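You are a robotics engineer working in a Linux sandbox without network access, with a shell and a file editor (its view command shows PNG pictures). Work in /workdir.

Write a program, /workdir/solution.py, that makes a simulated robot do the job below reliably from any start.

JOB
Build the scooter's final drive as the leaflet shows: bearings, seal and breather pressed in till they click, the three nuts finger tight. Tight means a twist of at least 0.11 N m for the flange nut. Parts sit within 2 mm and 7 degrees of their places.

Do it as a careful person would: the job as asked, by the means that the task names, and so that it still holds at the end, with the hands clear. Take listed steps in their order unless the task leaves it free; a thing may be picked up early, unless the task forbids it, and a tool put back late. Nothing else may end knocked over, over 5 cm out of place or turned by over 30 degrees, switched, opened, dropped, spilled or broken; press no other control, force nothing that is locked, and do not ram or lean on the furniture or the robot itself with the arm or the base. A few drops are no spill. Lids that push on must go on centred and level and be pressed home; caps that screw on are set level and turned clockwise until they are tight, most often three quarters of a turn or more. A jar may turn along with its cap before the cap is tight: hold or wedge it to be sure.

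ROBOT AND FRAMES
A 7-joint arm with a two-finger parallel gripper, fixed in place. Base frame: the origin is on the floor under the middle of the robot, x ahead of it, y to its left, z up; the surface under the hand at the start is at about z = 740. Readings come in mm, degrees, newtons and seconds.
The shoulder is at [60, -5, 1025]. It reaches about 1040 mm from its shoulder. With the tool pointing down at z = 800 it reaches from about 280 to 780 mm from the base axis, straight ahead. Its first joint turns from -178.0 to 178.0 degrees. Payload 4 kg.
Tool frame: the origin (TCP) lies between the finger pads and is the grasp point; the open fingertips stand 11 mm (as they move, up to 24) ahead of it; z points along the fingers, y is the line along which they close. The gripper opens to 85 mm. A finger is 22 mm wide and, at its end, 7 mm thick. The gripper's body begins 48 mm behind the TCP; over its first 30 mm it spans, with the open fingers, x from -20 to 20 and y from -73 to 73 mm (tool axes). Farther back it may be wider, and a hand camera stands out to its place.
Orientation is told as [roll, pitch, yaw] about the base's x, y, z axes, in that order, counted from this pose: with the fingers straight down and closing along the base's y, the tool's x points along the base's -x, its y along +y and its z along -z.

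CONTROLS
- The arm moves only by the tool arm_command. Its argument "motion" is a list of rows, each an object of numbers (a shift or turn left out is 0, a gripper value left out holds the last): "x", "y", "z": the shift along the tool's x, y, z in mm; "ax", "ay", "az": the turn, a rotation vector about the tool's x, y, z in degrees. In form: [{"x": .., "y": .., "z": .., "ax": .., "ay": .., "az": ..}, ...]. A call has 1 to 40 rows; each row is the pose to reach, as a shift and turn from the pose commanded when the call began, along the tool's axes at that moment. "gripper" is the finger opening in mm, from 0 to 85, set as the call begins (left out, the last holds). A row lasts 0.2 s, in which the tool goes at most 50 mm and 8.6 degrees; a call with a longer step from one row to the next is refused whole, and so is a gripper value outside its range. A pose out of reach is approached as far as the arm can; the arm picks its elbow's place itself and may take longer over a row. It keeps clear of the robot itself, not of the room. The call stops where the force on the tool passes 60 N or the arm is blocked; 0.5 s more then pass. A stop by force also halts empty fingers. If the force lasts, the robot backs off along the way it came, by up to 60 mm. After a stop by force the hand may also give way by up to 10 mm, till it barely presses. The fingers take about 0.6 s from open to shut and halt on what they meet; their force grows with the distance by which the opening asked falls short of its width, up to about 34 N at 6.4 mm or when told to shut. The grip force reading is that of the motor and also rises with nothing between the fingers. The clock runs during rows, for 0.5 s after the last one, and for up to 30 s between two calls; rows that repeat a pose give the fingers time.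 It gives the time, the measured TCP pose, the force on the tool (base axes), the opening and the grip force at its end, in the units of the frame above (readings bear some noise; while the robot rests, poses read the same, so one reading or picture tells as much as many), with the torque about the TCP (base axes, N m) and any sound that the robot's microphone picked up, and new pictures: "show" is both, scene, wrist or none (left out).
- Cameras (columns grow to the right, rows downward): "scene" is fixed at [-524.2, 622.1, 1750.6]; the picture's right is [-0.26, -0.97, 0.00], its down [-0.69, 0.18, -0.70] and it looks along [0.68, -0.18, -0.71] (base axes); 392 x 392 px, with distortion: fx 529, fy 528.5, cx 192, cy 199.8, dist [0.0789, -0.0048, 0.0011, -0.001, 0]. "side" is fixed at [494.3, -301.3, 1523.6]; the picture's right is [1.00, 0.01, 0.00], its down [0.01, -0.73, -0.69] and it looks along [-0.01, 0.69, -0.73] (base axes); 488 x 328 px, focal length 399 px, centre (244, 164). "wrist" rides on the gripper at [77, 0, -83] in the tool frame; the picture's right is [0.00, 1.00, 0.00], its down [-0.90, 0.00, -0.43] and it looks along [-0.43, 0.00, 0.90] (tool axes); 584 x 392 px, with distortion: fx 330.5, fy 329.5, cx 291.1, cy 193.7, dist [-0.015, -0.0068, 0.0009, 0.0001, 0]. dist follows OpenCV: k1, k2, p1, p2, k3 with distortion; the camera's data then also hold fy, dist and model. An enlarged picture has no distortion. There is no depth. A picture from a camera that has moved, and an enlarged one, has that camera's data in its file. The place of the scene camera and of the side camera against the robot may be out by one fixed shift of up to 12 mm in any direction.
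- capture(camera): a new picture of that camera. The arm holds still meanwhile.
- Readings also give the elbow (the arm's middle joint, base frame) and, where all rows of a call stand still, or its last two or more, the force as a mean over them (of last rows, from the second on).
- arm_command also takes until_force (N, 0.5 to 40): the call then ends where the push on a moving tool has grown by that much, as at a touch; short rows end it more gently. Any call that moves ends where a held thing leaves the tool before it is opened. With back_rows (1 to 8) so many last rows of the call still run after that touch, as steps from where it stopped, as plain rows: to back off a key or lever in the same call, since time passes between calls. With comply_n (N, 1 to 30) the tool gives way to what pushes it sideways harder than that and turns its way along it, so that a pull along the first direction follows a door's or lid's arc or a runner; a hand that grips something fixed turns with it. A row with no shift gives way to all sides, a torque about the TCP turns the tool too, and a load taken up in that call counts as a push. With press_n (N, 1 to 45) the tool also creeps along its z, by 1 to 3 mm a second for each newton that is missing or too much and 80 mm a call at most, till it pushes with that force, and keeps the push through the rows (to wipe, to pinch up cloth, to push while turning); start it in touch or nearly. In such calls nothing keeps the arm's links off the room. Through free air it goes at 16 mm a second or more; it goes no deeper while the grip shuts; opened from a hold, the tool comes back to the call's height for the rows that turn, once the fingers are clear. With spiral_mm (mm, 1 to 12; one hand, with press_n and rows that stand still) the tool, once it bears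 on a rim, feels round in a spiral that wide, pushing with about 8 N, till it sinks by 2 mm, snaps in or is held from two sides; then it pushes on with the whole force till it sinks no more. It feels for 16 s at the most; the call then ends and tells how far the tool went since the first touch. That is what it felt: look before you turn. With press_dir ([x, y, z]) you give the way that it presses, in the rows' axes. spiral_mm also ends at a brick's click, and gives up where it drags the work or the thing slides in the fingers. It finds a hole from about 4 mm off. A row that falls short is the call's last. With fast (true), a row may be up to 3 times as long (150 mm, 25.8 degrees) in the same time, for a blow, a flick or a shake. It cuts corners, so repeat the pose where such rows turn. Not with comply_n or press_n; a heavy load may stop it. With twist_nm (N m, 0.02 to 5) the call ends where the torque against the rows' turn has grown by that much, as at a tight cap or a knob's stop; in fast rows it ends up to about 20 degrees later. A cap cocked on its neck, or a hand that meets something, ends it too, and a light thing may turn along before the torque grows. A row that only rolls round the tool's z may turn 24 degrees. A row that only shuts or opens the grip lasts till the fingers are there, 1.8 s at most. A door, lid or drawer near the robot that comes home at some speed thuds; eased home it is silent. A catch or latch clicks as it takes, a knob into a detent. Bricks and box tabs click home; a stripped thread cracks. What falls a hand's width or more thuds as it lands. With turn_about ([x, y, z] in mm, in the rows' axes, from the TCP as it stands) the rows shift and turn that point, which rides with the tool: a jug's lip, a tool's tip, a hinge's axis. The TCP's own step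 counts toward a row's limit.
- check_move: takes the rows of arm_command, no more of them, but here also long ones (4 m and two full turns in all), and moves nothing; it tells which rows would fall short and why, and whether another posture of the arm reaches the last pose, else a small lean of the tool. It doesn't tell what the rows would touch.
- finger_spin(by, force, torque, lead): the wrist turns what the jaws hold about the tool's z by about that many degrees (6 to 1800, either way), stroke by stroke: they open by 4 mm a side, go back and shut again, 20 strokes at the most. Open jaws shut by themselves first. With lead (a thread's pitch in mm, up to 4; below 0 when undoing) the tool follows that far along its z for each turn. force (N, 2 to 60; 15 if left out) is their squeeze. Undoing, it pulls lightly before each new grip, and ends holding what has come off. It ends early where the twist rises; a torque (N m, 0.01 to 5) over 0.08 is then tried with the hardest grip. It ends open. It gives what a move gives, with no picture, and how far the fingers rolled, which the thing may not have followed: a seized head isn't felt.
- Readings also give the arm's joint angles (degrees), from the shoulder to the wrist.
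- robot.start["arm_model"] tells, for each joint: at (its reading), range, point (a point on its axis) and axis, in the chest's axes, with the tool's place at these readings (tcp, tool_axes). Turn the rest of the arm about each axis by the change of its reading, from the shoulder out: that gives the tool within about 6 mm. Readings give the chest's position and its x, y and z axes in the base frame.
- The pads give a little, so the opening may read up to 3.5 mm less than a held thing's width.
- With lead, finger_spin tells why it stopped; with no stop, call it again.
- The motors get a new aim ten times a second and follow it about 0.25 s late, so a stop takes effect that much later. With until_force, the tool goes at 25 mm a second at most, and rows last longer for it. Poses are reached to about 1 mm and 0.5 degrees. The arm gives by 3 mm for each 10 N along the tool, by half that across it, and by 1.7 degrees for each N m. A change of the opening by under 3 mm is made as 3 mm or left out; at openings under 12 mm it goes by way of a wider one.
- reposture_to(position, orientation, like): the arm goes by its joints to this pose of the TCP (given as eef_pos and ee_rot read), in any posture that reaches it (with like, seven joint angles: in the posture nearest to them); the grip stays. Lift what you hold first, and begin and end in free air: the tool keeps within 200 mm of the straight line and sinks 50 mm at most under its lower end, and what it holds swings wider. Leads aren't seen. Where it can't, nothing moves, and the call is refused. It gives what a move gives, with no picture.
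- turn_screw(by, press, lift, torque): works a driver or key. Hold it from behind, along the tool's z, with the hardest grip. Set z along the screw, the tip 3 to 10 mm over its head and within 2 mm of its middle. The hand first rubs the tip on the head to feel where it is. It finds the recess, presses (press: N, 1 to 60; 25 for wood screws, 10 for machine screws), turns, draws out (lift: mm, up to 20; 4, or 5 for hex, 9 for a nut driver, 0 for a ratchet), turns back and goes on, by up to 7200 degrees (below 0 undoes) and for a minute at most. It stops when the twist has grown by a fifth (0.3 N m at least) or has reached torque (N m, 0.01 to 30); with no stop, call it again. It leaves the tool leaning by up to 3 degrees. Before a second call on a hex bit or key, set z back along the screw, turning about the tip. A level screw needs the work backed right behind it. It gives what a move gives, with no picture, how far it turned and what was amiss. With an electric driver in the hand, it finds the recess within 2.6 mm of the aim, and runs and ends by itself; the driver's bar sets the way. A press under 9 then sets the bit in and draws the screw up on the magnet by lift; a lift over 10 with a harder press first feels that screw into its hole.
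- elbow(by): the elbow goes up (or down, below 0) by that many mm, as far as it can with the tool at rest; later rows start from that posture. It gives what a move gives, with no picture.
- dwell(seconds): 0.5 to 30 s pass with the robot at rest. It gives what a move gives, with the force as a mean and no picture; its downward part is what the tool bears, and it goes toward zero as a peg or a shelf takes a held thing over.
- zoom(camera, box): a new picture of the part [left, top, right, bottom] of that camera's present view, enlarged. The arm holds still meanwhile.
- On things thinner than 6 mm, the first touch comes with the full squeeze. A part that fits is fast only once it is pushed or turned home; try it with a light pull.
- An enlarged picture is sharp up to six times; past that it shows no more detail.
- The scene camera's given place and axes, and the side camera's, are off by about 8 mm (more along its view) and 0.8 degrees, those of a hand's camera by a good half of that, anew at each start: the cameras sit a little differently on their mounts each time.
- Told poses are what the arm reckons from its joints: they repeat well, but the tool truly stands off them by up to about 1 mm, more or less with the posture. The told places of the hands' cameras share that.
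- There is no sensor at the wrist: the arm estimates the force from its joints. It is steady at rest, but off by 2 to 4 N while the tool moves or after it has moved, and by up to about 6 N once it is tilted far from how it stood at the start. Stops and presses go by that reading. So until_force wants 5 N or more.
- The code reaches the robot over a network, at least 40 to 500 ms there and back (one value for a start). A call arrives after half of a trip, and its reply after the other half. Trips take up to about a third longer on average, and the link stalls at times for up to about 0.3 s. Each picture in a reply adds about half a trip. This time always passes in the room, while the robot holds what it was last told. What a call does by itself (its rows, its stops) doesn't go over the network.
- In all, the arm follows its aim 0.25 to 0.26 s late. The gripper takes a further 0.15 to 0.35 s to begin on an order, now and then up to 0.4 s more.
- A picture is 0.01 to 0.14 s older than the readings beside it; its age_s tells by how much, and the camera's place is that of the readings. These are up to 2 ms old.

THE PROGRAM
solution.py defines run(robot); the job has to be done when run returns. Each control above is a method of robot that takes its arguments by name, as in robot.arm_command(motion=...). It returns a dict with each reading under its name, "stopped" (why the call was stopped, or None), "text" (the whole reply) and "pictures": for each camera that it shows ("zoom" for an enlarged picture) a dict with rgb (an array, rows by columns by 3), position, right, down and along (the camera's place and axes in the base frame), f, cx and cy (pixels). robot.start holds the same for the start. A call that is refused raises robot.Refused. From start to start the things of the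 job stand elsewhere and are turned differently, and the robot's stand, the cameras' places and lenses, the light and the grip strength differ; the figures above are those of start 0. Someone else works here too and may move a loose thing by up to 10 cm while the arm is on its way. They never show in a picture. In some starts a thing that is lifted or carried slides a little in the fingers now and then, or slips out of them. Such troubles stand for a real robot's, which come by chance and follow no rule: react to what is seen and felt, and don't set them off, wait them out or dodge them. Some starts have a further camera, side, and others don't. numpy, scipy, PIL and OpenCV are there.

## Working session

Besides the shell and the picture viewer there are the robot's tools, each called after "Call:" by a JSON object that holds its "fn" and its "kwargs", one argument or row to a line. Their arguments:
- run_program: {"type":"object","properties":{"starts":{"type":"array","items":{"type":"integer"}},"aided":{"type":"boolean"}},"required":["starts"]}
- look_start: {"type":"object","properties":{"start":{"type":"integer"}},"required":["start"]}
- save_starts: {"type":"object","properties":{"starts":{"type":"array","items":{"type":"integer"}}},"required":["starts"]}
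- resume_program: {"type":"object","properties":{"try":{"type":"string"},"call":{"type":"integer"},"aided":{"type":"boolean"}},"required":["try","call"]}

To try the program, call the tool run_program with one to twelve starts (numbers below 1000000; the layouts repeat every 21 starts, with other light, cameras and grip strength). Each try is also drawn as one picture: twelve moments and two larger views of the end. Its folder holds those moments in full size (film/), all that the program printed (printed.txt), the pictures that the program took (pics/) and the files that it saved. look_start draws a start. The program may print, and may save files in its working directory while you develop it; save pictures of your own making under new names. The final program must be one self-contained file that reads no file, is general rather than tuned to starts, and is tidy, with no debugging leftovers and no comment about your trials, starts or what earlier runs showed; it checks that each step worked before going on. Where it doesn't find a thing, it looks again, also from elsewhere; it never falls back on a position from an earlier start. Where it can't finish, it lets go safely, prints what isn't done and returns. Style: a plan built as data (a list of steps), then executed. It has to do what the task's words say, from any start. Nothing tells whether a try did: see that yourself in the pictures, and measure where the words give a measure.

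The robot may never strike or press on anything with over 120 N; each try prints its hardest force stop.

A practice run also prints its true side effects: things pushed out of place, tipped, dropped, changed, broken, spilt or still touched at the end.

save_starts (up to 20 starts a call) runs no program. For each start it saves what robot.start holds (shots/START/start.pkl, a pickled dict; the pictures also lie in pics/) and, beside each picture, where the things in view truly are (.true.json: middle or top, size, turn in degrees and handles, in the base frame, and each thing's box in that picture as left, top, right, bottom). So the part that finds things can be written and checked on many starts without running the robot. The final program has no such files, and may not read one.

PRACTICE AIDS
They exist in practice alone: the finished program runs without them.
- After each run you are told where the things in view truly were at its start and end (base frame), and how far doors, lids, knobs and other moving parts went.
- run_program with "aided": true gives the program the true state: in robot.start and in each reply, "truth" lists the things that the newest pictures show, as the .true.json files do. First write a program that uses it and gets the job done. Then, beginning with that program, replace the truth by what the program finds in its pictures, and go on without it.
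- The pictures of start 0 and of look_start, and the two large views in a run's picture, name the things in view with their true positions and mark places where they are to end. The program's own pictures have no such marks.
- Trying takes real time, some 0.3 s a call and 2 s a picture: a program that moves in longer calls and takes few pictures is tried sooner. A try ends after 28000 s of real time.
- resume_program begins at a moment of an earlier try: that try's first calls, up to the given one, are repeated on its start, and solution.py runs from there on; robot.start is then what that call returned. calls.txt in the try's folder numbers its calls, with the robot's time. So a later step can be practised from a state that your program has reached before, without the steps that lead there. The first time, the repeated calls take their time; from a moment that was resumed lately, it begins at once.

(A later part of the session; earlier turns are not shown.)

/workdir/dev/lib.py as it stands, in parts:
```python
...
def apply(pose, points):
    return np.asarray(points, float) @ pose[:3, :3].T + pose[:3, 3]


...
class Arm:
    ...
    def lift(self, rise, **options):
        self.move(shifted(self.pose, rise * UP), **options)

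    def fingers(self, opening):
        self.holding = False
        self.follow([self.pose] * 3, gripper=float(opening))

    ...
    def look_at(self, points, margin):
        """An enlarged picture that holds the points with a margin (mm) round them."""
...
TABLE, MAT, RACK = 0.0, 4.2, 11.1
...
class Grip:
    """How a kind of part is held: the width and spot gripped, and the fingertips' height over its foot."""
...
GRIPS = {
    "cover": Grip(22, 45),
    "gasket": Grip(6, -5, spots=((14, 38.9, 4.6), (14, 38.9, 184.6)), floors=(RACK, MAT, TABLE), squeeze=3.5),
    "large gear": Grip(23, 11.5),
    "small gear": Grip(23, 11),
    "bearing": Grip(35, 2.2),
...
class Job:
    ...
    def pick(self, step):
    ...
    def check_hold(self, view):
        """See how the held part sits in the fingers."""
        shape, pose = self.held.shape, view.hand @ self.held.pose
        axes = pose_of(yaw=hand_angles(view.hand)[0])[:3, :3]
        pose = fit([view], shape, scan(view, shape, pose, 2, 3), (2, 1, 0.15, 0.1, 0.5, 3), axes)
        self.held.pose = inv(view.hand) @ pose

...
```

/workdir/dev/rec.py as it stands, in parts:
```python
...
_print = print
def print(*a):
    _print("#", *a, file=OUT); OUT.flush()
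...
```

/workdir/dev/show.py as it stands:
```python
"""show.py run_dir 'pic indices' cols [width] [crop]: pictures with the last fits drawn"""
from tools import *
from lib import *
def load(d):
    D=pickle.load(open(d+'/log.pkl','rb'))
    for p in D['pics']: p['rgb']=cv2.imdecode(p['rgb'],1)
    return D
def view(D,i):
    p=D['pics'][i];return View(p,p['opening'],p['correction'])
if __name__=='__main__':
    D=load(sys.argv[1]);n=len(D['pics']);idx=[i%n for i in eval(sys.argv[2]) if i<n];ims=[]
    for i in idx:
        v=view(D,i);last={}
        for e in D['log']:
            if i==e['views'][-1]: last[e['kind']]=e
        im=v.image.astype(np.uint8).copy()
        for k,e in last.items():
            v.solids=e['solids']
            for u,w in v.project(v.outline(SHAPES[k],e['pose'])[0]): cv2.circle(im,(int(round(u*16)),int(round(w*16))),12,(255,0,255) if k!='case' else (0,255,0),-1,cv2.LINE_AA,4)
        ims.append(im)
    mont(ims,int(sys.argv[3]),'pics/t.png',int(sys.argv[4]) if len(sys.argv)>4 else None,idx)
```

```bash
cd /workdir; cut -c1-330 runs/013_start1/trace.txt | grep -v "fit.*\[[0-9]*, [0-9]*\]" | head -130; tail -5 runs/013_start1/calls.txt; python3 dev/show.py runs/013_start1 "range(2,22)" 4 460
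```

```text
=== step 12 gasket from call 253
254 arm 12 {'gripper': 70.0} t 420.1 [418.0, -145.0, 874.7] [0.1, -0.3, 158.0] F [-0.7, -1.1, 1.5] w 70.0 0.0 
255 zoom pic 0
   fit gasket [0] [ 474.53 -121.12  751.94] d [-0.09 -0.03 -0.  ] yaw -131.5 tilt 0.0 q 0.96
256 arm 14 {'gripper': 15.0} t 424.6 [494.4, -157.1, 790.6] [-0.1, 0.0, -126.9] F [-0.7, -0.7, 1.3] w 15.0 0.0 
257 zoom pic 1
   fit gasket [1] [ 474.6  -120.73  751.94] d [ 0.06 -0.12 -0.  ] yaw -131.5 tilt 0.0 q 0.94
   fit gasket [1] [ 474.59 -120.74  751.94] d [ 0.05  0.28 -0.  ] yaw -131.5 tilt 0.0 q 0.94
258 arm 3 {'until_force': 7} t 426.9 [494.8, -157.4, 771.4] [-0.1, 0.1, -127.0] F [-0.6, -1.0, 1.7] w 15.0 0.1 
259 zoom pic 2
   fit gasket [2] [ 474.43 -120.63  751.94] d [-0.17  0.11 -0.  ] yaw -131.5 tilt 0.0 q 0.93
260 arm 3 {'gripper': 2.5} t 429.3 [494.8, -157.5, 771.7] [-0.1, 0.1, -127.0] F [-0.6, -1.1, 1.6] w 6.1 14.6 
261 arm 4 {} t 430.8 [495.3, -157.5, 786.2] [0.0, 0.1, -127.0] F [-0.9, -1.0, 0.5] w 6.1 14.4 
262 arm 15 {} t 434.6 [411.4, -451.7, 874.8] [0.1, 0.1, -130.8] F [-0.9, -0.1, -0.1] w 6.1 14.6 
263 zoom pic 3
   fit gasket [3] [ 393.32 -413.92  855.71] d [-0.28 -0.17  0.12] yaw -135.7 tilt 0.3 q 0.83
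   fit case [3] [ 393.5  -414.15  740.84] d [ 0.31 -0.24  0.  ] yaw -135.8 tilt 0.0 q 0.77
264 arm 3 {} t 436.6 [411.1, -452.1, 851.5] [-0.2, 0.4, -131.4] F [-0.4, -1.4, 1.8] w 6.1 15.0 
265 zoom pic 4
   fit gasket [4] [ 393.77 -413.49  832.42] d [ 0.05 -0.    0.08] yaw -136.2 tilt 0.2 q 0.82
   fit case [4] [ 393.51 -413.95  740.84] d [ 0.01 -0.29  0.  ] yaw -135.8 tilt 0.0 q 0.75
266 arm 3 {'until_force': 10} t 439.6 [411.6, -452.3, 818.2] [0.2, 0.0, -130.8] F [-0.6, -1.6, 1.3] w 6.1 15.0 
# gasket worth -0.7 short 30.1 [-0.6, -1.6, 1.3]
267 arm 2 {} t 440.7 [411.6, -452.4, 818.5] [0.2, 0.0, -130.8] F [-0.4, -1.7, 1.3] w 6.1 14.5 
268 arm 3 {'gripper': 12.0} t 442.4 [411.6, -452.3, 818.5] [0.2, 0.0, -130.8] F [-0.5, -1.7, 1.4] w 11.9 0.1 
269 arm 4 {} t 443.9 [411.5, -452.2, 838.8] [0.2, 0.0, -130.8] F [-0.6, -1.7, -0.1] w 11.9 0.0 
270 zoom pic 5
   fit gasket [5] [ 393.51 -413.95  769.02] d [ 0.   -0.01 -0.02] yaw -135.6 tilt 0.2 q 0.74
#   sits [ 0.   0.  28.2] tilt 0.2 match [0.74]
=== step 13 cover from call 270
271 arm 20 {'gripper': 70.0} t 449.1 [525.8, -238.0, 875.9] [0.0, 0.0, 153.1] F [0.6, -1.1, 1.3] w 70.0 0.0 
272 arm 1 {'gripper': 70.0} t 450.0 [525.6, -238.4, 875.9] [-0.2, 0.0, 153.0] F [0.9, -1.3, 1.5] w 70.0 0.0 
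273 zoom pic 6
   fit cover [6] [ 584.41 -218.43  740.84] d [ 0.35 -0.5   0.  ] yaw -131.5 tilt 0.0 q 0.52
274 arm 5 {'gripper': 85.0} t 452.8 [547.9, -241.1, 971.4] [-0.2, 25.2, 153.4] F [-1.1, -2.0, 0.4] w 84.7 0.2 
275 zoom pic 7
276 arm 3 {'gripper': 85.0} t 454.5 [573.4, -175.6, 970.9] [0.3, 25.8, 161.2] F [-1.0, -1.2, 1.9] w 84.7 0.0 
277 zoom pic 8
   found [('cover', [585.0, -218.0, 745.0])]
# cover the cover is no longer where it was
278 arm 5 {'gripper': 70.0} t 457.9 [526.2, -238.0, 874.7] [-0.5, 0.0, 153.2] F [-0.4, -1.1, 1.0] w 70.0 0.1 
279 zoom pic 9
   fit cover [9] [ 584.99 -218.06  745.04] d [ 0.08  0.22 -0.  ] yaw -131.5 tilt 0.0 q 0.81
280 arm 6 {'gripper': 31.0} t 461.2 [585.7, -218.4, 842.5] [0.1, -0.3, -176.8] F [0.4, 0.2, 2.4] w 30.9 0.0 
281 zoom pic 10
   fit cover [10] [ 584.92 -217.69  745.04] d [-0.06 -0.13 -0.  ] yaw -131.5 tilt 0.0 q 0.81
   fit cover [10] [ 584.92 -217.69  745.04] d [-0.02  0.23 -0.  ] yaw -131.5 tilt 0.0 q 0.81
282 arm 3 {'until_force': 7} t 463.9 [585.8, -217.5, 814.3] [0.1, 0.2, -176.3] F [-0.5, -0.7, 0.7] w 30.9 0.1 
283 zoom pic 11
   fit cover [11] [ 584.82 -217.77  745.04] d [-0.11 -0.08 -0.  ] yaw -131.5 tilt 0.0 q 0.78
284 arm 3 {'gripper': 0.0} t 466.2 [585.9, -217.9, 814.6] [0.1, 0.2, -176.3] F [-0.3, -2.4, 1.2] w 22.1 36.9 
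285 arm 4 {} t 467.7 [585.3, -217.1, 828.1] [0.0, 0.2, -176.3] F [0.0, -0.8, -3.7] w 22.1 36.2 
286 arm 12 {} t 470.8 [392.8, -414.4, 919.4] [0.0, 0.2, 179.3] F [0.3, -0.5, -2.8] w 22.1 37.3 
287 zoom pic 12
   fit cover [12] [ 392.69 -413.75  849.88] d [ 0.21 -0.29 -0.09] yaw -135.9 tilt 0.3 q 0.73
   fit case [12] [ 393.53 -414.39  740.84] d [0.02 0.05 0.  ] yaw -135.7 tilt 0.0 q 0.79
288 arm 2 {} t 472.8 [394.6, -413.9, 913.5] [0.0, 0.2, 179.4] F [-0.5, -1.0, -3.2] w 22.1 36.8 
289 zoom pic 13
   fit cover [13] [ 394.03 -413.69  843.6 ] d [ 0.01 -0.03 -0.07] yaw -135.9 tilt 0.4 q 0.74
   fit case [13] [ 393.6  -414.32  740.84] d [0.07 0.07 0.  ] yaw -135.7 tilt 0.0 q 0.80
290 arm 4 {'until_force': 10} t 477.6 [394.6, -414.7, 839.7] [0.1, -0.5, 179.6] F [-1.1, -1.1, 4.3] w 22.1 37.1 
# cover worth 4.7 short -0.1 [-1.1, -1.1, 4.3]
291 arm 2 {} t 478.7 [394.6, -414.7, 839.7] [0.1, -0.5, 179.7] F [1.9, -2.3, -0.8] w 22.1 36.4 
292 arm 3 {'gripper': 28.0} t 480.4 [394.2, -414.8, 839.7] [0.1, -0.5, 179.7] F [-0.5, -1.6, 0.9] w 28.6 0.0 
293 arm 4 {} t 481.9 [394.4, -414.6, 869.0] [0.1, -0.5, 179.7] F [0.0, -1.4, 0.9] w 28.6 0.0 
294 zoom pic 14
   fit cover [14] [ 393.6  -414.32  770.22] d [-0.   -0.    0.08] yaw -135.8 tilt 0.2 q 0.61
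#   sits [ 0.   0.  29.4] tilt 0.2 match [0.61]
=== step 14 first nut from call 294
295 arm 18 {'gripper': 70.0} t 486.7 [648.6, -173.3, 875.2] [-0.2, 0.0, 163.7] F [-0.9, -1.3, 1.2] w 70.0 0.0 
296 zoom pic 15
   fit nut [15] [ 702.23 -142.22  745.04] d [ 0.05  0.19 -0.  ] yaw 18.7 tilt 0.0 q 0.97
297 arm 7 {'gripper': 23.0} t 489.6 [703.5, -141.6, 794.9] [-0.2, -0.1, 138.8] F [-0.1, -1.4, -0.7] w 22.8 0.1 
298 zoom pic 16
   fit nut [16] [ 702.62 -141.5   745.04] d [-0.11  0.21 -0.  ] yaw 18.6 tilt 0.0 q 0.96
   fit nut [16] [ 702.61 -141.5   745.04] d [ 0.07  0.07 -0.  ] yaw 18.4 tilt 0.0 q 0.97
299 arm 3 {'until_force': 7} t 491.9 [702.7, -141.4, 773.0] [0.2, 0.3, 138.3] F [0.2, -1.4, 1.4] w 22.8 0.1 
300 zoom pic 17
   fit nut [17] [ 702.63 -141.52  745.04] d [ 0.02 -0.01 -0.  ] yaw 17.8 tilt 0.0 q 0.96
301 arm 3 {'gripper': 0.0} t 494.3 [702.9, -141.4, 773.4] [0.2, 0.3, 138.3] F [0.2, -1.5, 1.4] w 13.9 36.8 
302 arm 4 {} t 495.8 [703.0, -141.3, 787.3] [0.2, 0.3, 138.3] F [-0.5, -2.1, -0.8] w 13.9 36.8 
303 arm 18 {} t 500.3 [446.2, -362.4, 877.2] [0.0, 0.1, 149.9] F [-0.3, -1.4, 0.0] w 13.9 37.2 
304 zoom pic 18
   fit nut [18] [ 445.8  -361.86  848.8 ] d [ 0.2   0.14 -0.  ] yaw 29.5 tilt 0.3 q 0.87
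   fit cover [18] [ 393.15 -414.34  770.34] d [ 0.05 -0.02  0.  ] yaw -135.9 tilt 0.0 q 0.68
305 arm 2 {} t 501.9 [446.3, -362.7, 860.4] [0.4, 0.5, 150.5] F [0.0, -0.3, 1.4] w 13.9 36.9 
306 zoom pic 19
   fit nut [19] [ 446.   -362.82  832.49] d [ 0.01  0.04 -0.  ] yaw 30.1 tilt 0.3 q 0.84
   fit cover [19] [ 393.18 -413.96  770.34] d [0.03 0.37 0.  ] yaw -135.9 tilt 0.0 q 0.63
307 arm 3 {'until_force': 10} t 504.2 [446.9, -362.4, 848.3] [0.0, 0.3, 150.0] F [-0.9, -1.8, 2.3] w 13.9 36.6 stopped in row 3: FORCE
# first nut worth 3.0 short 7.2 [-0.9, -1.8, 2.3]
308 arm 2 {} t 505.4 [446.9, -362.4, 848.3] [0.0, 0.3, 150.0] F [1.7, -2.4, 1.1] w 13.9 37.0 
309 arm 3 {'gripper': 20.0} t 506.9 [446.0, -362.4, 848.7] [0.4, 0.6, 150.0] F [-0.9, -2.0, 1.8] w 20.1 0.1 
310 arm 4 {} t 508.4 [445.8, -362.3, 871.4] [0.4, 0.6, 150.0] F [0.0, -1.2, 0.6] w 20.1 0.0 
311 zoom pic 20
   fit nut [20] [ 446.24 -362.38  819.66] d [0.   0.   0.22] yaw 29.1 tilt 0.2 q 0.91
#   sits [-74.   -0.   78.8] tilt 0.2 match [0.91]
312 arm 2 {'gripper': 23.0} t 510.0 [447.1, -363.0, 866.6] [0.0, -0.3, 149.0] F [-0.3, -1.5, 0.6] w 23.1 0.0 
313 arm 3 {'until_force': 7} t 511.7 [447.1, -362.6, 846.4] [0.0, -0.3, 149.1] F [0.2, -1.2, 0.8] w 23.1 0.1 
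314 fin 0 {'by': 1200, 'force': 15, 'torque': 0.2, 'lead': 1.25} t 573.9 [447.6, -361.5, 842.8] [0.1, 0.1, -61.0] F [-0.1, -1.4, 0.5] w 22.1 0.0 fingers rolled: 930.0|strokes: 6
# Traceback (most recent call last):
  File "solution.py", line 1219, in run
    job.arm.lift(0.01) if CFG.get('mark') else None; S[k] = state(job); trace("=== step", k, PLAN[k].name, "from call", NCALL[0]); job.do(PLAN[k])
                                                                                                                                   ~~~~~~^^^^^^^^^
  File "solution.py", line 1158, in do
    self.screw(step, part, short)
    ~~~~~~~~~~^^^^^^^^^^^^^^^^^^^
  File "solution.py", line 1134, in screw
    reply = arm.note(self.robot.finger_spin(by=1200, force=15, torque=0.2, lead=1.25))
                     ~~~~~~~~~~~~~~~~~~~~~~^^^^^^^^^^^^^^^^^^^^^^^^^^^^^^^^^^^^^^^^^^
  File "solution.py", line 1177, in f
    r = getattr(s.r, n)(**kw); NCALL[0] += 1
    return self._answer()
           ~~~~~~~~~~~~^^
Refused: the controller broke the call off; the robot may have moved

310 508.4 s arm_command
311 508.6 s zoom
312 510.0 s arm_command
313 511.7 s arm_command
314 573.9 s finger_spin
```

View /workdir/pics/t.png

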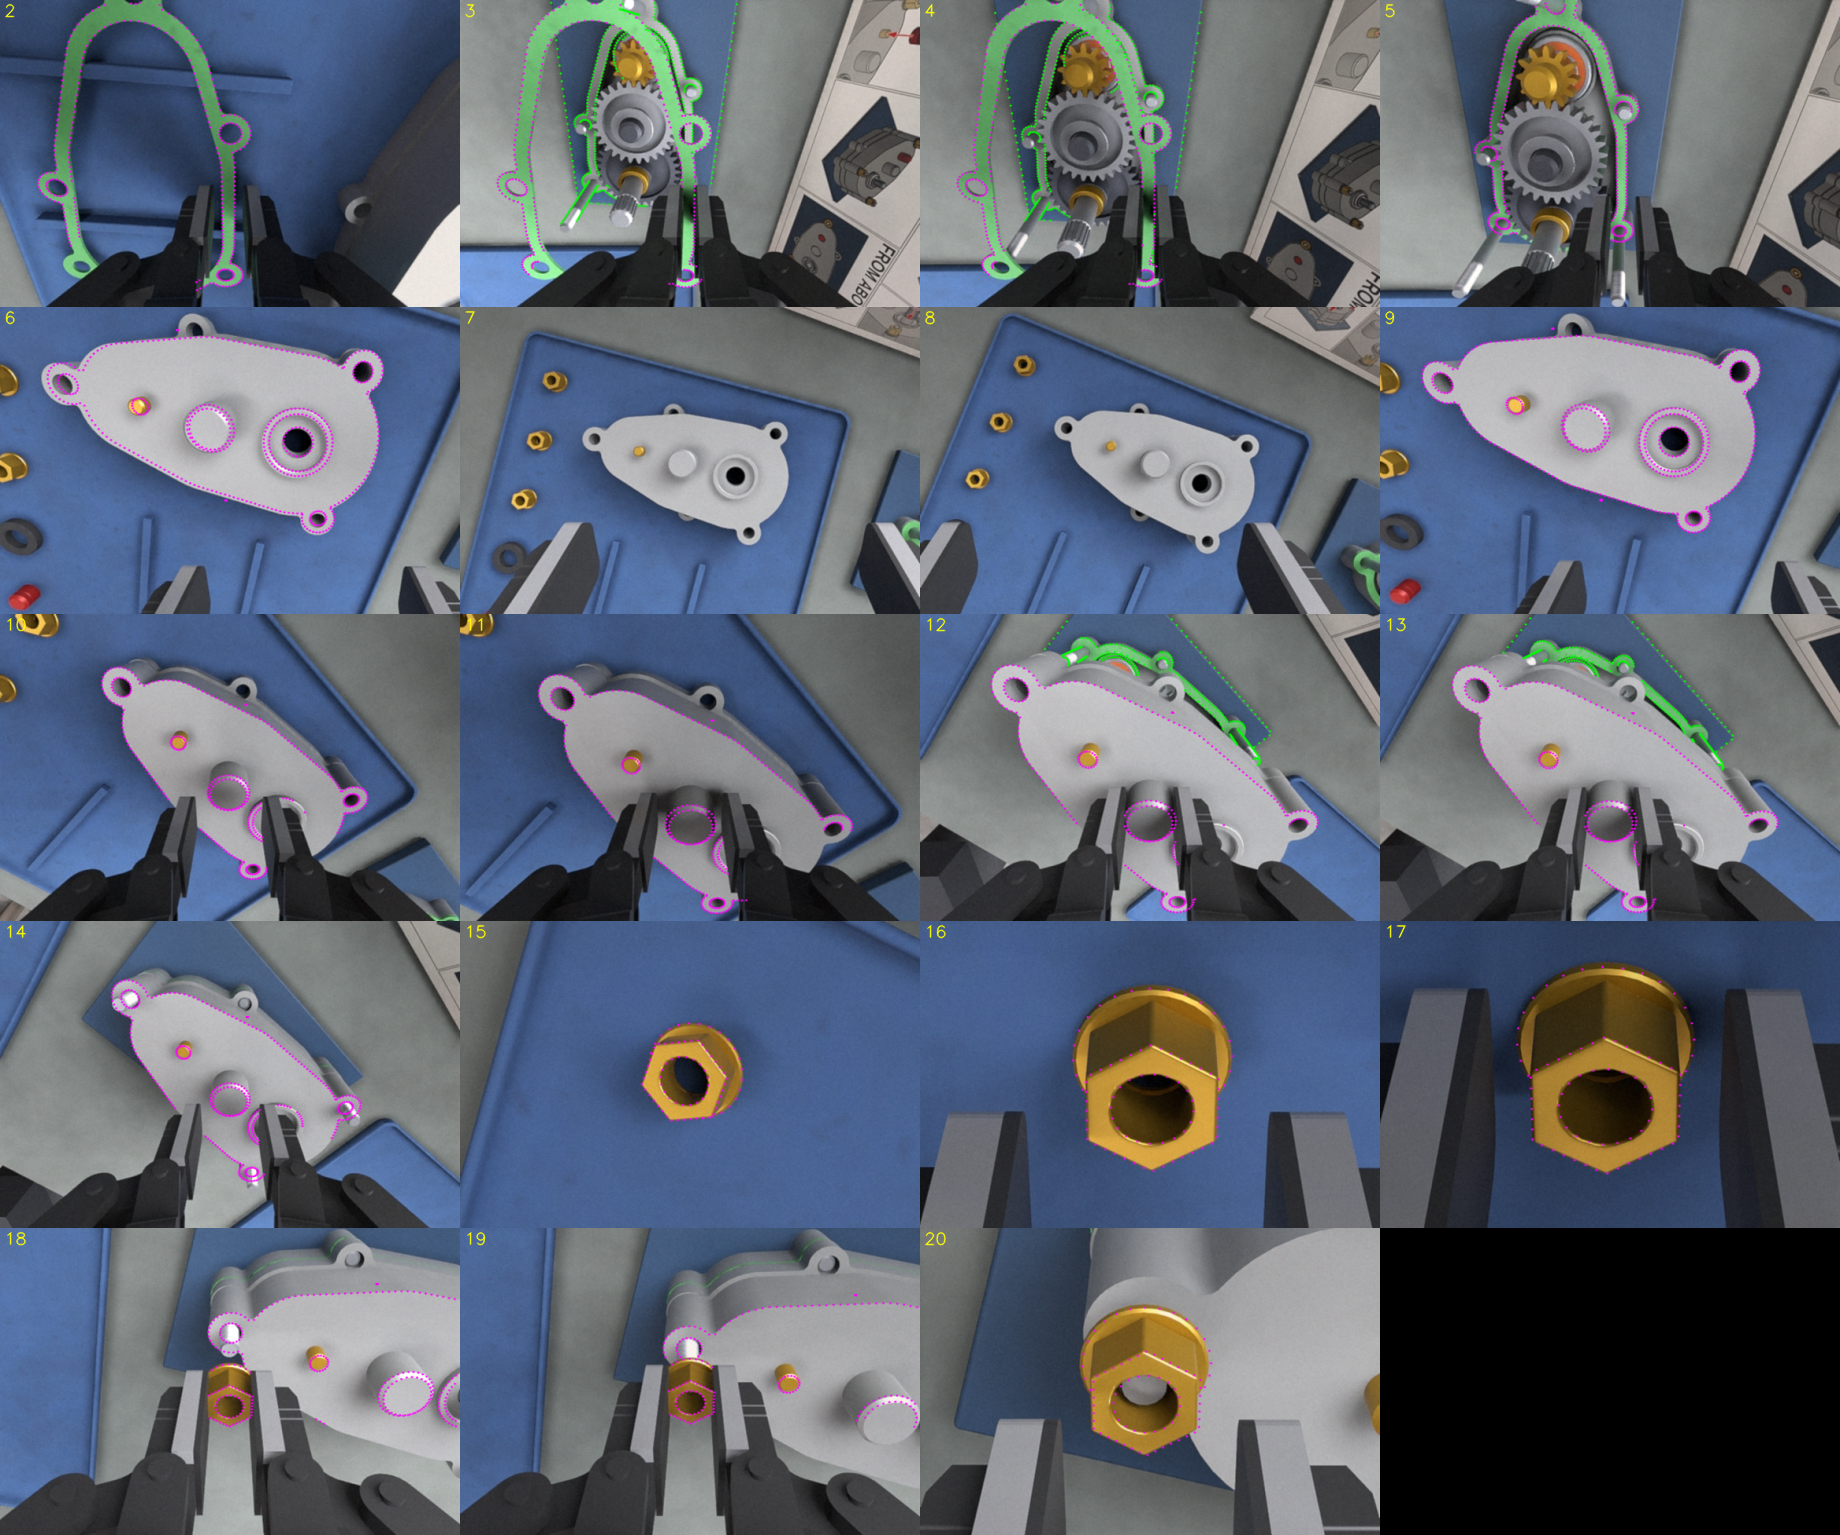

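```bash
cd /workdir && cat runs/013_start1/printed.txt | tail -5; ls -la --time-style=full-iso runs/013_start1 runs/013_start1/pics | head -50; python3 - <<'E'
import json,glob
f=sorted(glob.glob('shots/1/pics/*side*.true.json')+glob.glob('shots/1/pics/*scene*.true.json'))
d=json.load(open(f[0]))
for e in (d if isinstance(d,list) else d.get('things',d)): print(e)
E
```

```text
END 14 Refused('the controller broke the call off; the robot may have moved')
runs/013_start1:
total 6316
drwxr-xr-x  4 agent agent    4096 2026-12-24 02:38:42.929280730 +0000 .
drwxr-xr-x 32 agent agent    4096 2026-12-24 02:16:14.713223864 +0000 ..
-rw-r--r--  1 agent agent    6595 1970-01-01 00:00:00.000000000 +0000 calls.txt
drwxr-xr-x  2 agent agent    4096 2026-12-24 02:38:42.869280727 +0000 film
-rw-r--r--  1 agent agent 1111665 1970-01-01 00:00:00.000000000 +0000 film.png
-rw-r--r--  1 agent agent 5244973 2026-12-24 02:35:46.309273280 +0000 log.pkl
drwxr-xr-x  2 agent agent    4096 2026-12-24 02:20:32.906351388 +0000 pics
-rw-r--r--  1 agent agent      78 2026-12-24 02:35:46.305273280 +0000 printed.txt
-rw-r--r--  1 agent agent   62249 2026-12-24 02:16:14.720916759 +0000 solution.py
-rw-r--r--  1 agent agent    9345 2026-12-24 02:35:46.301273280 +0000 trace.txt

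runs/013_start1/pics:
total 7284
drwxr-xr-x 2 agent agent   4096 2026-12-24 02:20:32.906351388 +0000 .
drwxr-xr-x 4 agent agent   4096 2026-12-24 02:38:42.929280730 +0000 ..
-rw-r--r-- 1 agent agent    199 1970-01-01 00:00:00.000000000 +0000 291_zoom.json
-rw-r--r-- 1 agent agent 314641 1970-01-01 00:00:00.000000000 +0000 291_zoom.png
-rw-r--r-- 1 agent agent    199 1970-01-01 00:00:00.000000000 +0000 293_zoom.json
-rw-r--r-- 1 agent agent 335125 1970-01-01 00:00:00.000000000 +0000 293_zoom.png
-rw-r--r-- 1 agent agent    199 1970-01-01 00:00:00.000000000 +0000 295_zoom.json
-rw-r--r-- 1 agent agent 329855 1970-01-01 00:00:00.000000000 +0000 295_zoom.png
-rw-r--r-- 1 agent agent    200 1970-01-01 00:00:00.000000000 +0000 297_zoom.json
-rw-r--r-- 1 agent agent 325159 1970-01-01 00:00:00.000000000 +0000 297_zoom.png
-rw-r--r-- 1 agent agent    199 1970-01-01 00:00:00.000000000 +0000 301_zoom.json
-rw-r--r-- 1 agent agent 358856 1970-01-01 00:00:00.000000000 +0000 301_zoom.png
-rw-r--r-- 1 agent agent    200 1970-01-01 00:00:00.000000000 +0000 303_zoom.json
-rw-r--r-- 1 agent agent 351694 1970-01-01 00:00:00.000000000 +0000 303_zoom.png
-rw-r--r-- 1 agent agent    197 1970-01-01 00:00:00.000000000 +0000 309_zoom.json
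-rw-r--r-- 1 agent agent 347781 1970-01-01 00:00:00.000000000 +0000 309_zoom.png
-rw-r--r-- 1 agent agent    200 1970-01-01 00:00:00.000000000 +0000 312_zoom.json
-rw-r--r-- 1 agent agent 334438 1970-01-01 00:00:00.000000000 +0000 312_zoom.png
-rw-r--r-- 1 agent agent    197 1970-01-01 00:00:00.000000000 +0000 314_zoom.json
-rw-r--r-- 1 agent agent 338365 1970-01-01 00:00:00.000000000 +0000 314_zoom.png
-rw-r--r-- 1 agent agent    198 1970-01-01 00:00:00.000000000 +0000 316_zoom.json
-rw-r--r-- 1 agent agent 342711 1970-01-01 00:00:00.000000000 +0000 316_zoom.png
-rw-r--r-- 1 agent agent    199 1970-01-01 00:00:00.000000000 +0000 318_zoom.json
-rw-r--r-- 1 agent agent 334290 1970-01-01 00:00:00.000000000 +0000 318_zoom.png
-rw-r--r-- 1 agent agent    200 1970-01-01 00:00:00.000000000 +0000 320_zoom.json
-rw-r--r-- 1 agent agent 337631 1970-01-01 00:00:00.000000000 +0000 320_zoom.png
-rw-r--r-- 1 agent agent    200 1970-01-01 00:00:00.000000000 +0000 323_zoom.json
-rw-r--r-- 1 agent agent 331688 1970-01-01 00:00:00.000000000 +0000 323_zoom.png
-rw-r--r-- 1 agent agent    200 1970-01-01 00:00:00.000000000 +0000 327_zoom.json
-rw-r--r-- 1 agent agent 342735 1970-01-01 00:00:00.000000000 +0000 327_zoom.png
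-rw-r--r-- 1 agent agent    196 1970-01-01 00:00:00.000000000 +0000 329_zoom.json
-rw-r--r-- 1 agent agent 340576 1970-01-01 00:00:00.000000000 +0000 329_zoom.png
-rw-r--r-- 1 agent agent    197 1970-01-01 00:00:00.000000000 +0000 334_zoom.json
-rw-r--r-- 1 agent agent 337297 1970-01-01 00:00:00.000000000 +0000 334_zoom.png
-rw-r--r-- 1 agent agent    200 1970-01-01 00:00:00.000000000 +0000 336_zoom.json
{'name': 'gear case on its stand', 'centre': [393.0, -414.0, 783.0], 'size': [200.0, 130.0, 86.0], 'yaw': -136.0, 'tilt': 0, 'foot_top_z': [740.0, 826.0], 'box': [137, 131, 218, 197]}
{'name': 'dark countershaft', 'centre': [208.0, -528.0, 770.0], 'size': [28.0, 28.0, 50.0], 'yaw': -131.0, 'tilt': 0, 'foot_top_z': [744.0, 795.0], 'box': [212, 202, 224, 218]}
{'name': 'long output shaft', 'centre': [162.0, -581.0, 785.0], 'size': [19.0, 19.0, 80.0], 'yaw': -131.0, 'tilt': 0, 'foot_top_z': [744.0, 825.0], 'box': [236, 209, 246, 233]}
{'name': 'golden input shaft', 'centre': [117.0, -634.0, 770.0], 'size': [28.0, 28.0, 50.0], 'yaw': -131.0, 'tilt': 0, 'foot_top_z': [744.0, 795.0], 'box': [258, 233, 272, 250]}
{'name': 'large final gear', 'centre': [122.0, -472.0, 754.0], 'size': [68.0, 68.0, 20.0], 'yaw': -131.0, 'tilt': 0, 'foot_top_z': [744.0, 764.0], 'box': [179, 231, 207, 256]}
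{'name': 'smaller counter gear', 'centre': [37.0, -519.0, 752.0], 'size': [60.0, 60.0, 16.0], 'yaw': -85.0, 'tilt': 0, 'foot_top_z': [744.0, 760.0], 'box': [199, 262, 227, 289]}
{'name': 'bronze collar', 'centre': [303.0, -634.0, 744.0], 'size': [22.0, 22.0, 9.0], 'yaw': 129.0, 'tilt': 0, 'foot_top_z': [740.0, 749.0], 'box': [253, 188, 262, 197]}
{'name': 'countershaft washer', 'centre': [71.0, -688.0, 752.0], 'size': [28.0, 28.0, 2.0], 'yaw': -131.0, 'tilt': 0, 'foot_top_z': [751.0, 753.0], 'box': [283, 259, 296, 270]}
{'name': 'case dowel', 'centre': [19.0, -643.0, 755.0], 'size': [8.0, 8.0, 22.0], 'yaw': -131.0, 'tilt': 0, 'foot_top_z': [744.0, 766.0], 'box': [270, 279, 275, 286]}
{'name': 'case dowel', 'centre': [-26.0, -605.0, 755.0], 'size': [8.0, 8.0, 22.0], 'yaw': -131.0, 'tilt': 0, 'foot_top_z': [744.0, 766.0], 'box': [253, 297, 257, 305]}
{'name': 'green case gasket', 'centre': [473.0, -122.0, 752.0], 'size': [170.0, 102.0, 2.0], 'yaw': -131.0, 'tilt': 0, 'foot_top_z': [751.0, 752.0], 'box': [63, 131, 109, 162]}
{'name': 'gear case cover', 'centre': [583.0, -219.0, 774.0], 'size': [170.0, 102.0, 60.0], 'yaw': -131.0, 'tilt': 0, 'foot_top_z': [744.0, 804.0], 'box': [101, 103, 146, 142]}
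{'name': 'ball bearing', 'centre': [220.0, -779.0, 745.0], 'size': [35.0, 35.0, 11.0], 'yaw': 78.0, 'tilt': 0, 'foot_top_z': [740.0, 751.0], 'box': [311, 211, 326, 224]}
{'name': 'ball bearing', 'centre': [226.0, -600.0, 749.0], 'size': [35.0, 35.0, 11.0], 'yaw': 157.0, 'tilt': 0, 'foot_top_z': [744.0, 755.0], 'box': [240, 206, 254, 219]}
{'name': 'ball bearing', 'centre': [168.0, -679.0, 749.0], 'size': [35.0, 35.0, 11.0], 'yaw': -131.0, 'tilt': 0, 'foot_top_z': [744.0, 755.0], 'box': [273, 224, 288, 238]}
{'name': 'flange nut', 'centre': [702.0, -142.0, 750.0], 'size': [18.0, 18.0, 12.0], 'yaw': -131.0, 'tilt': 0, 'foot_top_z': [744.0, 756.0]}
```

```bash
cd /workdir && cat > dev/build.py <<'E'
"""build.py 'steps' [run_dir|-] [extra.py] : development build"""
import sys,pickle,base64,zlib
cfg=dict(steps=list(eval(sys.argv[1])))
if len(sys.argv)>2 and sys.argv[2]!='-':
    st=pickle.load(open(sys.argv[2]+'/log.pkl','rb'))['states'][cfg['steps'][0]]
    cfg['state']=base64.b64encode(zlib.compress(pickle.dumps(st))).decode();cfg['call']=st['call'];print('resume at call',st['call'])
src='from dataclasses import dataclass\n'+''.join(open(f'/workdir/dev/{n}.py').read() for n in('vision','arm','job'))
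open('/workdir/dev/lib.py','w').write(src)
open('/workdir/solution.py','w').write(src+f'\nCFG={cfg!r}\n'+open('/workdir/dev/rec.py').read()+(open(sys.argv[3]).read() if len(sys.argv)>3 else ''))
E
python3 - <<'E'
import pickle
for s in (1,3,7,9,5,2): 
    d=pickle.load(open(f'/workdir/shots/{s}/start.pkl','rb'));print(s,d['eef_pos'])
E
cat > dev/x1.py <<'E'

_do = Job.do
def do(s, step):
    key = round(s.robot.start["eef_pos"][0] * 10)
    band = ((14, 38.9, 4.6), (14, 38.9, 184.6)); lug = ((9.96, -43.55, -4.6), (9.96, -43.55, 175.4))
    k = min(KEYS, key=lambda q: abs(q - key)); w, sp, sq = [(6, band, 3.5), (6, band, 1.0), (15.9, lug, 1.0), (15.9, lug, 2.5), (15.9, lug, 0.4), (15.9, lug, 1.7)][KEYS.index(k)]
    _print("variant", w, sq)
    GRIPS["gasket"] = Grip(w, -5, spots=sp, floors=(RACK, MAT, TABLE), squeeze=sq)
    s.pick(step); _print(s.arm.reply["opening"], s.arm.reply["gripper_force"])
    for _ in range(2):
        s.check_hold(s.arm.look_at(apply(s.arm.pose @ s.held.pose, (0, 0, 0)), 90)); s.arm.lift(30); s.arm.lift(-30)
    s.arm.lift(-13); s.arm.fingers(w + 8)
Job.do = do
E
python3 - <<'E' >> dev/x1.py
import pickle
print("KEYS =",[round(pickle.load(open(f'/workdir/shots/{s}/start.pkl','rb'))['eef_pos'][0]*10) for s in (1,3,7,9,5,2)])
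E
tail -1 dev/x1.py; python3 dev/build.py "[12]" - dev/x1.py
```

```text
1 [155.6, -415.1, 1082.0]
3 [305.6, 343.0, 1063.3]
7 [426.5, -195.5, 1062.0]
9 [218.5, 306.5, 1100.8]
5 [465.1, 114.2, 1039.8]
2 [422.9, 180.8, 1070.6]
KEYS = [1556, 3056, 4265, 2185, 4651, 4229]
```

Call:
{"fn": "run_program", "kwargs": {
  "starts": [1,3,7,9,5,2]
}}

```text
start 1: the program ran to its end; ended at 110 s after 49 calls; force stops 0; side effects: gb gasket broken; picture: runs/014_start1/film.png
truly, at the start (base frame, mm): gear case on its stand middle [393.0, -414.0, 783.0], turned -136.0 degrees; dark countershaft middle [208.0, -528.0, 770.0], turned -131.0 degrees; long output shaft middle [162.0, -581.0, 785.0], turned -131.0 degrees; golden input shaft middle [117.0, -634.0, 770.0], turned -131.0 degrees; large final gear middle [122.0, -472.0, 754.0], turned -131.0 degrees; smaller counter gear middle [37.0, -519.0, 752.0], turned -85.0 degrees; bronze collar middle [303.0, -634.0, 744.0], turned 129.0 degrees; countershaft washer middle [71.0, -688.0, 752.0], turned -131.0 degrees; case dowel middle [19.0, -643.0, 755.0], turned -131.0 degrees; case dowel middle [-26.0, -605.0, 755.0], turned -131.0 degrees; green case gasket middle [473.0, -122.0, 752.0], turned -131.0 degrees; gear case cover middle [583.0, -219.0, 774.0], turned -131.0 degrees; ball bearing middle [220.0, -779.0, 745.0], turned 78.0 degrees; ball bearing middle [226.0, -600.0, 749.0], turned 157.0 degrees; ball bearing middle [168.0, -679.0, 749.0], turned -131.0 degrees; flange nut middle [702.0, -142.0, 750.0], turned -131.0 degrees
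truly, at the end (base frame, mm): gear case on its stand middle [393.0, -414.0, 783.0], turned -136.0 degrees; dark countershaft middle [208.0, -528.0, 770.0], turned -131.0 degrees; long output shaft middle [162.0, -581.0, 785.0], turned -131.0 degrees; golden input shaft middle [117.0, -634.0, 770.0], turned -131.0 degrees; large final gear middle [122.0, -472.0, 754.0], turned -131.0 degrees; smaller counter gear middle [37.0, -519.0, 752.0], turned -85.0 degrees; bronze collar middle [303.0, -634.0, 744.0], turned 129.0 degrees; countershaft washer middle [71.0, -688.0, 752.0], turned -131.0 degrees; case dowel middle [19.0, -643.0, 755.0], turned -131.0 degrees; case dowel middle [-26.0, -605.0, 755.0], turned -131.0 degrees; green case gasket middle [473.0, -121.0, 752.0], turned -131.0 degrees; gear case cover middle [583.0, -219.0, 774.0], turned -131.0 degrees; ball bearing middle [220.0, -779.0, 745.0], turned 78.0 degrees; ball bearing middle [226.0, -600.0, 749.0], turned 157.0 degrees; ball bearing middle [168.0, -679.0, 749.0], turned -131.0 degrees; flange nut middle [702.0, -142.0, 750.0], turned -131.0 degrees
variant 6 3.5
6.1 35.0

start 3: the program ran to its end; ended at 113 s after 49 calls; force stops 0; side effects: none; picture: runs/014_start3/film.png
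truly, at the start (base frame, mm): gear case on its stand middle [379.0, 485.0, 783.0], turned -52.0 degrees; dark countershaft middle [482.0, 322.0, 770.0], turned -42.0 degrees; long output shaft middle [534.0, 275.0, 785.0], turned -42.0 degrees; golden input shaft middle [585.0, 199.0, 769.0], turned 171.0 degrees; large final gear middle [423.0, 238.0, 754.0], turned -42.0 degrees; smaller counter gear middle [508.0, 119.0, 752.0], turned -52.0 degrees; bronze collar middle [577.0, 443.0, 744.0], turned -101.0 degrees; countershaft washer middle [637.0, 181.0, 752.0], turned -42.0 degrees; green case gasket middle [96.0, 575.0, 752.0], turned -45.0 degrees; gear case cover middle [196.0, 662.0, 774.0], turned -51.0 degrees; ball bearing middle [518.0, 383.0, 749.0], turned -82.0 degrees; ball bearing middle [580.0, 325.0, 749.0], turned -42.0 degrees; ball bearing middle [631.0, 278.0, 749.0], turned -42.0 degrees; flange nut middle [131.0, 803.0, 750.0], turned -45.0 degrees; flange nut middle [92.0, 764.0, 750.0], turned -45.0 degrees; flange nut middle [53.0, 725.0, 750.0], turned -45.0 degrees
truly, at the end (base frame, mm): gear case on its stand middle [379.0, 485.0, 783.0], turned -52.0 degrees; dark countershaft middle [482.0, 322.0, 770.0], turned -42.0 degrees; long output shaft middle [534.0, 275.0, 785.0], turned -42.0 degrees; golden input shaft middle [585.0, 199.0, 769.0], turned 171.0 degrees; large final gear middle [423.0, 238.0, 754.0], turned -42.0 degrees; smaller counter gear middle [508.0, 119.0, 752.0], turned -52.0 degrees; bronze collar middle [577.0, 443.0, 744.0], turned -101.0 degrees; countershaft washer middle [637.0, 181.0, 752.0], turned -42.0 degrees; green case gasket middle [95.0, 575.0, 752.0], turned -45.0 degrees; gear case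 cover middle [196.0, 662.0, 774.0], turned -51.0 degrees; ball bearing middle [518.0, 383.0, 749.0], turned -82.0 degrees; ball bearing middle [580.0, 325.0, 749.0], turned -42.0 degrees; ball bearing middle [631.0, 278.0, 749.0], turned -42.0 degrees; flange nut middle [131.0, 803.0, 750.0], turned -45.0 degrees; flange nut middle [92.0, 764.0, 750.0], turned -45.0 degrees; flange nut middle [53.0, 725.0, 750.0], turned -45.0 degrees
variant 6 1.0
5.9 0.1

start 7: the program ran to its end; ended at 113 s after 49 calls; force stops 0; side effects: none; picture: runs/014_start7/film.png
truly, at the start (base frame, mm): gear case on its stand middle [623.0, -35.0, 783.0], turned 104.0 degrees; dark countershaft middle [590.0, -215.0, 770.0], turned -90.0 degrees; long output shaft middle [590.0, -285.0, 785.0], turned -90.0 degrees; golden input shaft middle [590.0, -355.0, 770.0], turned -90.0 degrees; large final gear middle [488.0, -228.0, 754.0], turned -90.0 degrees; smaller counter gear middle [488.0, -332.0, 752.0], turned -90.0 degrees; bronze collar middle [728.0, -199.0, 744.0], turned -73.0 degrees; countershaft washer middle [590.0, -425.0, 752.0], turned -90.0 degrees; case dowel middle [522.0, -425.0, 755.0], turned -90.0 degrees; case dowel middle [462.0, -425.0, 755.0], turned -90.0 degrees; green case gasket middle [462.0, 275.0, 752.0], turned -90.0 degrees; gear case cover middle [609.0, 275.0, 774.0], turned -90.0 degrees; ball bearing middle [724.0, -368.0, 745.0], turned -70.0 degrees; ball bearing middle [658.0, -285.0, 749.0], turned -90.0 degrees; ball bearing middle [643.0, -377.0, 749.0], turned -47.0 degrees; flange nut middle [647.0, 410.0, 750.0], turned -90.0 degrees
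truly, at the end (base frame, mm): gear case on its stand middle [623.0, -35.0, 783.0], turned 104.0 degrees; dark countershaft middle [590.0, -215.0, 770.0], turned -90.0 degrees; long output shaft middle [590.0, -285.0, 785.0], turned -90.0 degrees; golden input shaft middle [590.0, -355.0, 770.0], turned -90.0 degrees; large final gear middle [488.0, -228.0, 754.0], turned -90.0 degrees; smaller counter gear middle [488.0, -332.0, 752.0], turned -90.0 degrees; bronze collar middle [728.0, -199.0, 744.0], turned -73.0 degrees; countershaft washer middle [590.0, -425.0, 752.0], turned -90.0 degrees; green case gasket middle [462.0, 274.0, 752.0], turned -90.0 degrees; gear case cover middle [609.0, 275.0, 774.0], turned -90.0 degrees; ball bearing middle [724.0, -368.0, 745.0], turned -70.0 degrees; ball bearing middle [658.0, -285.0, 749.0], turned -90.0 degrees; ball bearing middle [643.0, -377.0, 749.0], turned -47.0 degrees; flange nut middle [647.0, 410.0, 750.0], turned -90.0 degrees; flange nut middle [592.0, 411.0, 750.0], turned -90.0 degrees; flange nut middle [537.0, 411.0, 750.0], turned -90.0 degrees
variant 15.9 1.0
16.1 2.5

start 9: the program ran to its end; ended at 126 s after 49 calls; force stops 0; side effects: gb gasket broken; picture: runs/014_start9/film.png
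truly, at the start (base frame, mm): gear case on its stand middle [526.0, 435.0, 783.0], turned -38.0 degrees; dark countershaft middle [655.0, 259.0, 770.0], turned -49.0 degrees; long output shaft middle [701.0, 206.0, 785.0], turned -49.0 degrees; golden input shaft middle [711.0, 142.0, 769.0], turned -151.0 degrees; large final gear middle [587.0, 182.0, 754.0], turned -49.0 degrees; smaller counter gear middle [655.0, 104.0, 752.0], turned -49.0 degrees; bronze collar middle [876.0, 306.0, 744.0], turned 77.0 degrees; countershaft washer middle [793.0, 100.0, 752.0], turned -49.0 degrees; case dowel middle [741.0, 55.0, 755.0], turned -49.0 degrees; case dowel middle [696.0, 16.0, 755.0], turned -49.0 degrees; green case gasket middle [243.0, 519.0, 752.0], turned -37.0 degrees; gear case cover middle [332.0, 636.0, 774.0], turned -37.0 degrees; ball bearing middle [707.0, 303.0, 749.0], turned -49.0 degrees; ball bearing middle [775.0, 256.0, 749.0], turned -148.0 degrees; ball bearing middle [558.0, 117.0, 749.0], turned -138.0 degrees; flange nut middle [247.0, 749.0, 750.0], turned -37.0 degrees
truly, at the end (base frame, mm): gear case on its stand middle [526.0, 435.0, 783.0], turned -38.0 degrees; dark countershaft middle [655.0, 259.0, 770.0], turned -49.0 degrees; long output shaft middle [701.0, 206.0, 785.0], turned -49.0 degrees; golden input shaft middle [711.0, 142.0, 769.0], turned -151.0 degrees; large final gear middle [587.0, 182.0, 754.0], turned -49.0 degrees; smaller counter gear middle [655.0, 104.0, 752.0], turned -49.0 degrees; bronze collar middle [876.0, 306.0, 744.0], turned 77.0 degrees; countershaft washer middle [793.0, 100.0, 752.0], turned -49.0 degrees; case dowel middle [741.0, 55.0, 755.0], turned -49.0 degrees; case dowel middle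 [696.0, 16.0, 755.0], turned -49.0 degrees; green case gasket middle [243.0, 519.0, 752.0], turned -37.0 degrees; gear case cover middle [332.0, 636.0, 774.0], turned -37.0 degrees; ball bearing middle [707.0, 303.0, 749.0], turned -49.0 degrees; ball bearing middle [775.0, 256.0, 749.0], turned -148.0 degrees; ball bearing middle [558.0, 117.0, 749.0], turned -138.0 degrees; flange nut middle [247.0, 749.0, 750.0], turned -37.0 degrees
variant 15.9 2.5
16.0 6.4

start 5: the program ran to its end; ended at 115 s after 49 calls; force stops 0; side effects: none; picture: runs/014_start5/film.png
truly, at the start (base frame, mm): gear case on its stand middle [525.0, 287.0, 783.0], turned 42.0 degrees; dark countershaft middle [605.0, 159.0, 770.0], turned -45.0 degrees; long output shaft middle [654.0, 110.0, 785.0], turned -45.0 degrees; golden input shaft middle [704.0, 60.0, 770.0], turned -45.0 degrees; large final gear middle [542.0, 78.0, 754.0], turned -45.0 degrees; smaller counter gear middle [663.0, 0.0, 752.0], turned 47.0 degrees; bronze collar middle [827.0, 124.0, 744.0], turned 39.0 degrees; countershaft washer middle [753.0, 11.0, 752.0], turned -45.0 degrees; case dowel middle [705.0, -37.0, 755.0], turned -45.0 degrees; case dowel middle [663.0, -80.0, 755.0], turned -45.0 degrees; green case gasket middle [198.0, 423.0, 752.0], turned -38.0 degrees; gear case cover middle [308.0, 528.0, 774.0], turned 147.0 degrees; ball bearing middle [793.0, 224.0, 745.0], turned -49.0 degrees; ball bearing middle [677.0, 170.0, 749.0], turned -126.0 degrees; ball bearing middle [752.0, 108.0, 749.0], turned -45.0 degrees; flange nut middle [204.0, 653.0, 750.0], turned -38.0 degrees
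truly, at the end (base frame, mm): gear case on its stand middle [525.0, 287.0, 783.0], turned 42.0 degrees; dark countershaft middle [605.0, 159.0, 770.0], turned -45.0 degrees; long output shaft middle [654.0, 110.0, 785.0], turned -45.0 degrees; golden input shaft middle [704.0, 60.0, 770.0], turned -45.0 degrees; large final gear middle [542.0, 78.0, 754.0], turned -45.0 degrees; smaller counter gear middle [663.0, 0.0, 752.0], turned 47.0 degrees; bronze collar middle [827.0, 124.0, 744.0], turned 39.0 degrees; countershaft washer middle [753.0, 11.0, 752.0], turned -45.0 degrees; case dowel middle [705.0, -37.0, 755.0], turned -45.0 degrees; case dowel middle [663.0, -80.0, 755.0], turned -45.0 degrees; green case gasket middle [198.0, 423.0, 752.0], turned -38.0 degrees; gear case cover middle [308.0, 528.0, 774.0], turned 147.0 degrees; ball bearing middle [793.0, 224.0, 745.0], turned -49.0 degrees; ball bearing middle [677.0, 170.0, 749.0], turned -126.0 degrees; ball bearing middle [752.0, 108.0, 749.0], turned -45.0 degrees; flange nut middle [204.0, 653.0, 750.0], turned -38.0 degrees
variant 15.9 0.4
16.0 2.2

start 2: the program ran to its end; ended at 113 s after 49 calls; force stops 0; side effects: none; picture: runs/014_start2/film.png
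truly, at the start (base frame, mm): gear case on its stand middle [390.0, 436.0, 783.0], turned 120.0 degrees; dark countershaft middle [486.0, 253.0, 770.0], turned -50.0 degrees; long output shaft middle [531.0, 199.0, 785.0], turned -50.0 degrees; golden input shaft middle [575.0, 145.0, 770.0], turned -50.0 degrees; large final gear middle [416.0, 178.0, 754.0], turned -50.0 degrees; smaller counter gear middle [485.0, 120.0, 752.0], turned -1.0 degrees; bronze collar middle [581.0, 375.0, 744.0], turned -21.0 degrees; countershaft washer middle [620.0, 91.0, 752.0], turned -50.0 degrees; case dowel middle [567.0, 48.0, 755.0], turned -50.0 degrees; case dowel middle [521.0, 10.0, 755.0], turned -50.0 degrees; green case gasket middle [94.0, 509.0, 752.0], turned -43.0 degrees; gear case cover middle [194.0, 617.0, 774.0], turned -43.0 degrees; ball bearing middle [538.0, 296.0, 749.0], turned -50.0 degrees; ball bearing middle [591.0, 226.0, 749.0], turned 125.0 degrees; ball bearing middle [628.0, 189.0, 749.0], turned -50.0 degrees; flange nut middle [120.0, 737.0, 750.0], turned -43.0 degrees
truly, at the end (base frame, mm): gear case on its stand middle [390.0, 436.0, 783.0], turned 120.0 degrees; dark countershaft middle [486.0, 253.0, 770.0], turned -50.0 degrees; long output shaft middle [531.0, 199.0, 785.0], turned -50.0 degrees; golden input shaft middle [575.0, 145.0, 770.0], turned -50.0 degrees; large final gear middle [416.0, 178.0, 754.0], turned -50.0 degrees; smaller counter gear middle [485.0, 120.0, 752.0], turned -1.0 degrees; bronze collar middle [581.0, 375.0, 744.0], turned -21.0 degrees; countershaft washer middle [620.0, 91.0, 752.0], turned -50.0 degrees; case dowel middle [567.0, 48.0, 755.0], turned -50.0 degrees; case dowel middle [521.0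, 10.0, 755.0], turned -50.0 degrees; green case gasket middle [94.0, 509.0, 752.0], turned -43.0 degrees; gear case cover middle [194.0, 617.0, 774.0], turned -43.0 degrees; ball bearing middle [538.0, 296.0, 749.0], turned -50.0 degrees; ball bearing middle [591.0, 226.0, 749.0], turned 125.0 degrees; ball bearing middle [628.0, 189.0, 749.0], turned -50.0 degrees; flange nut middle [120.0, 737.0, 750.0], turned -43.0 degrees
variant 15.9 1.7
16.0 4.6
```

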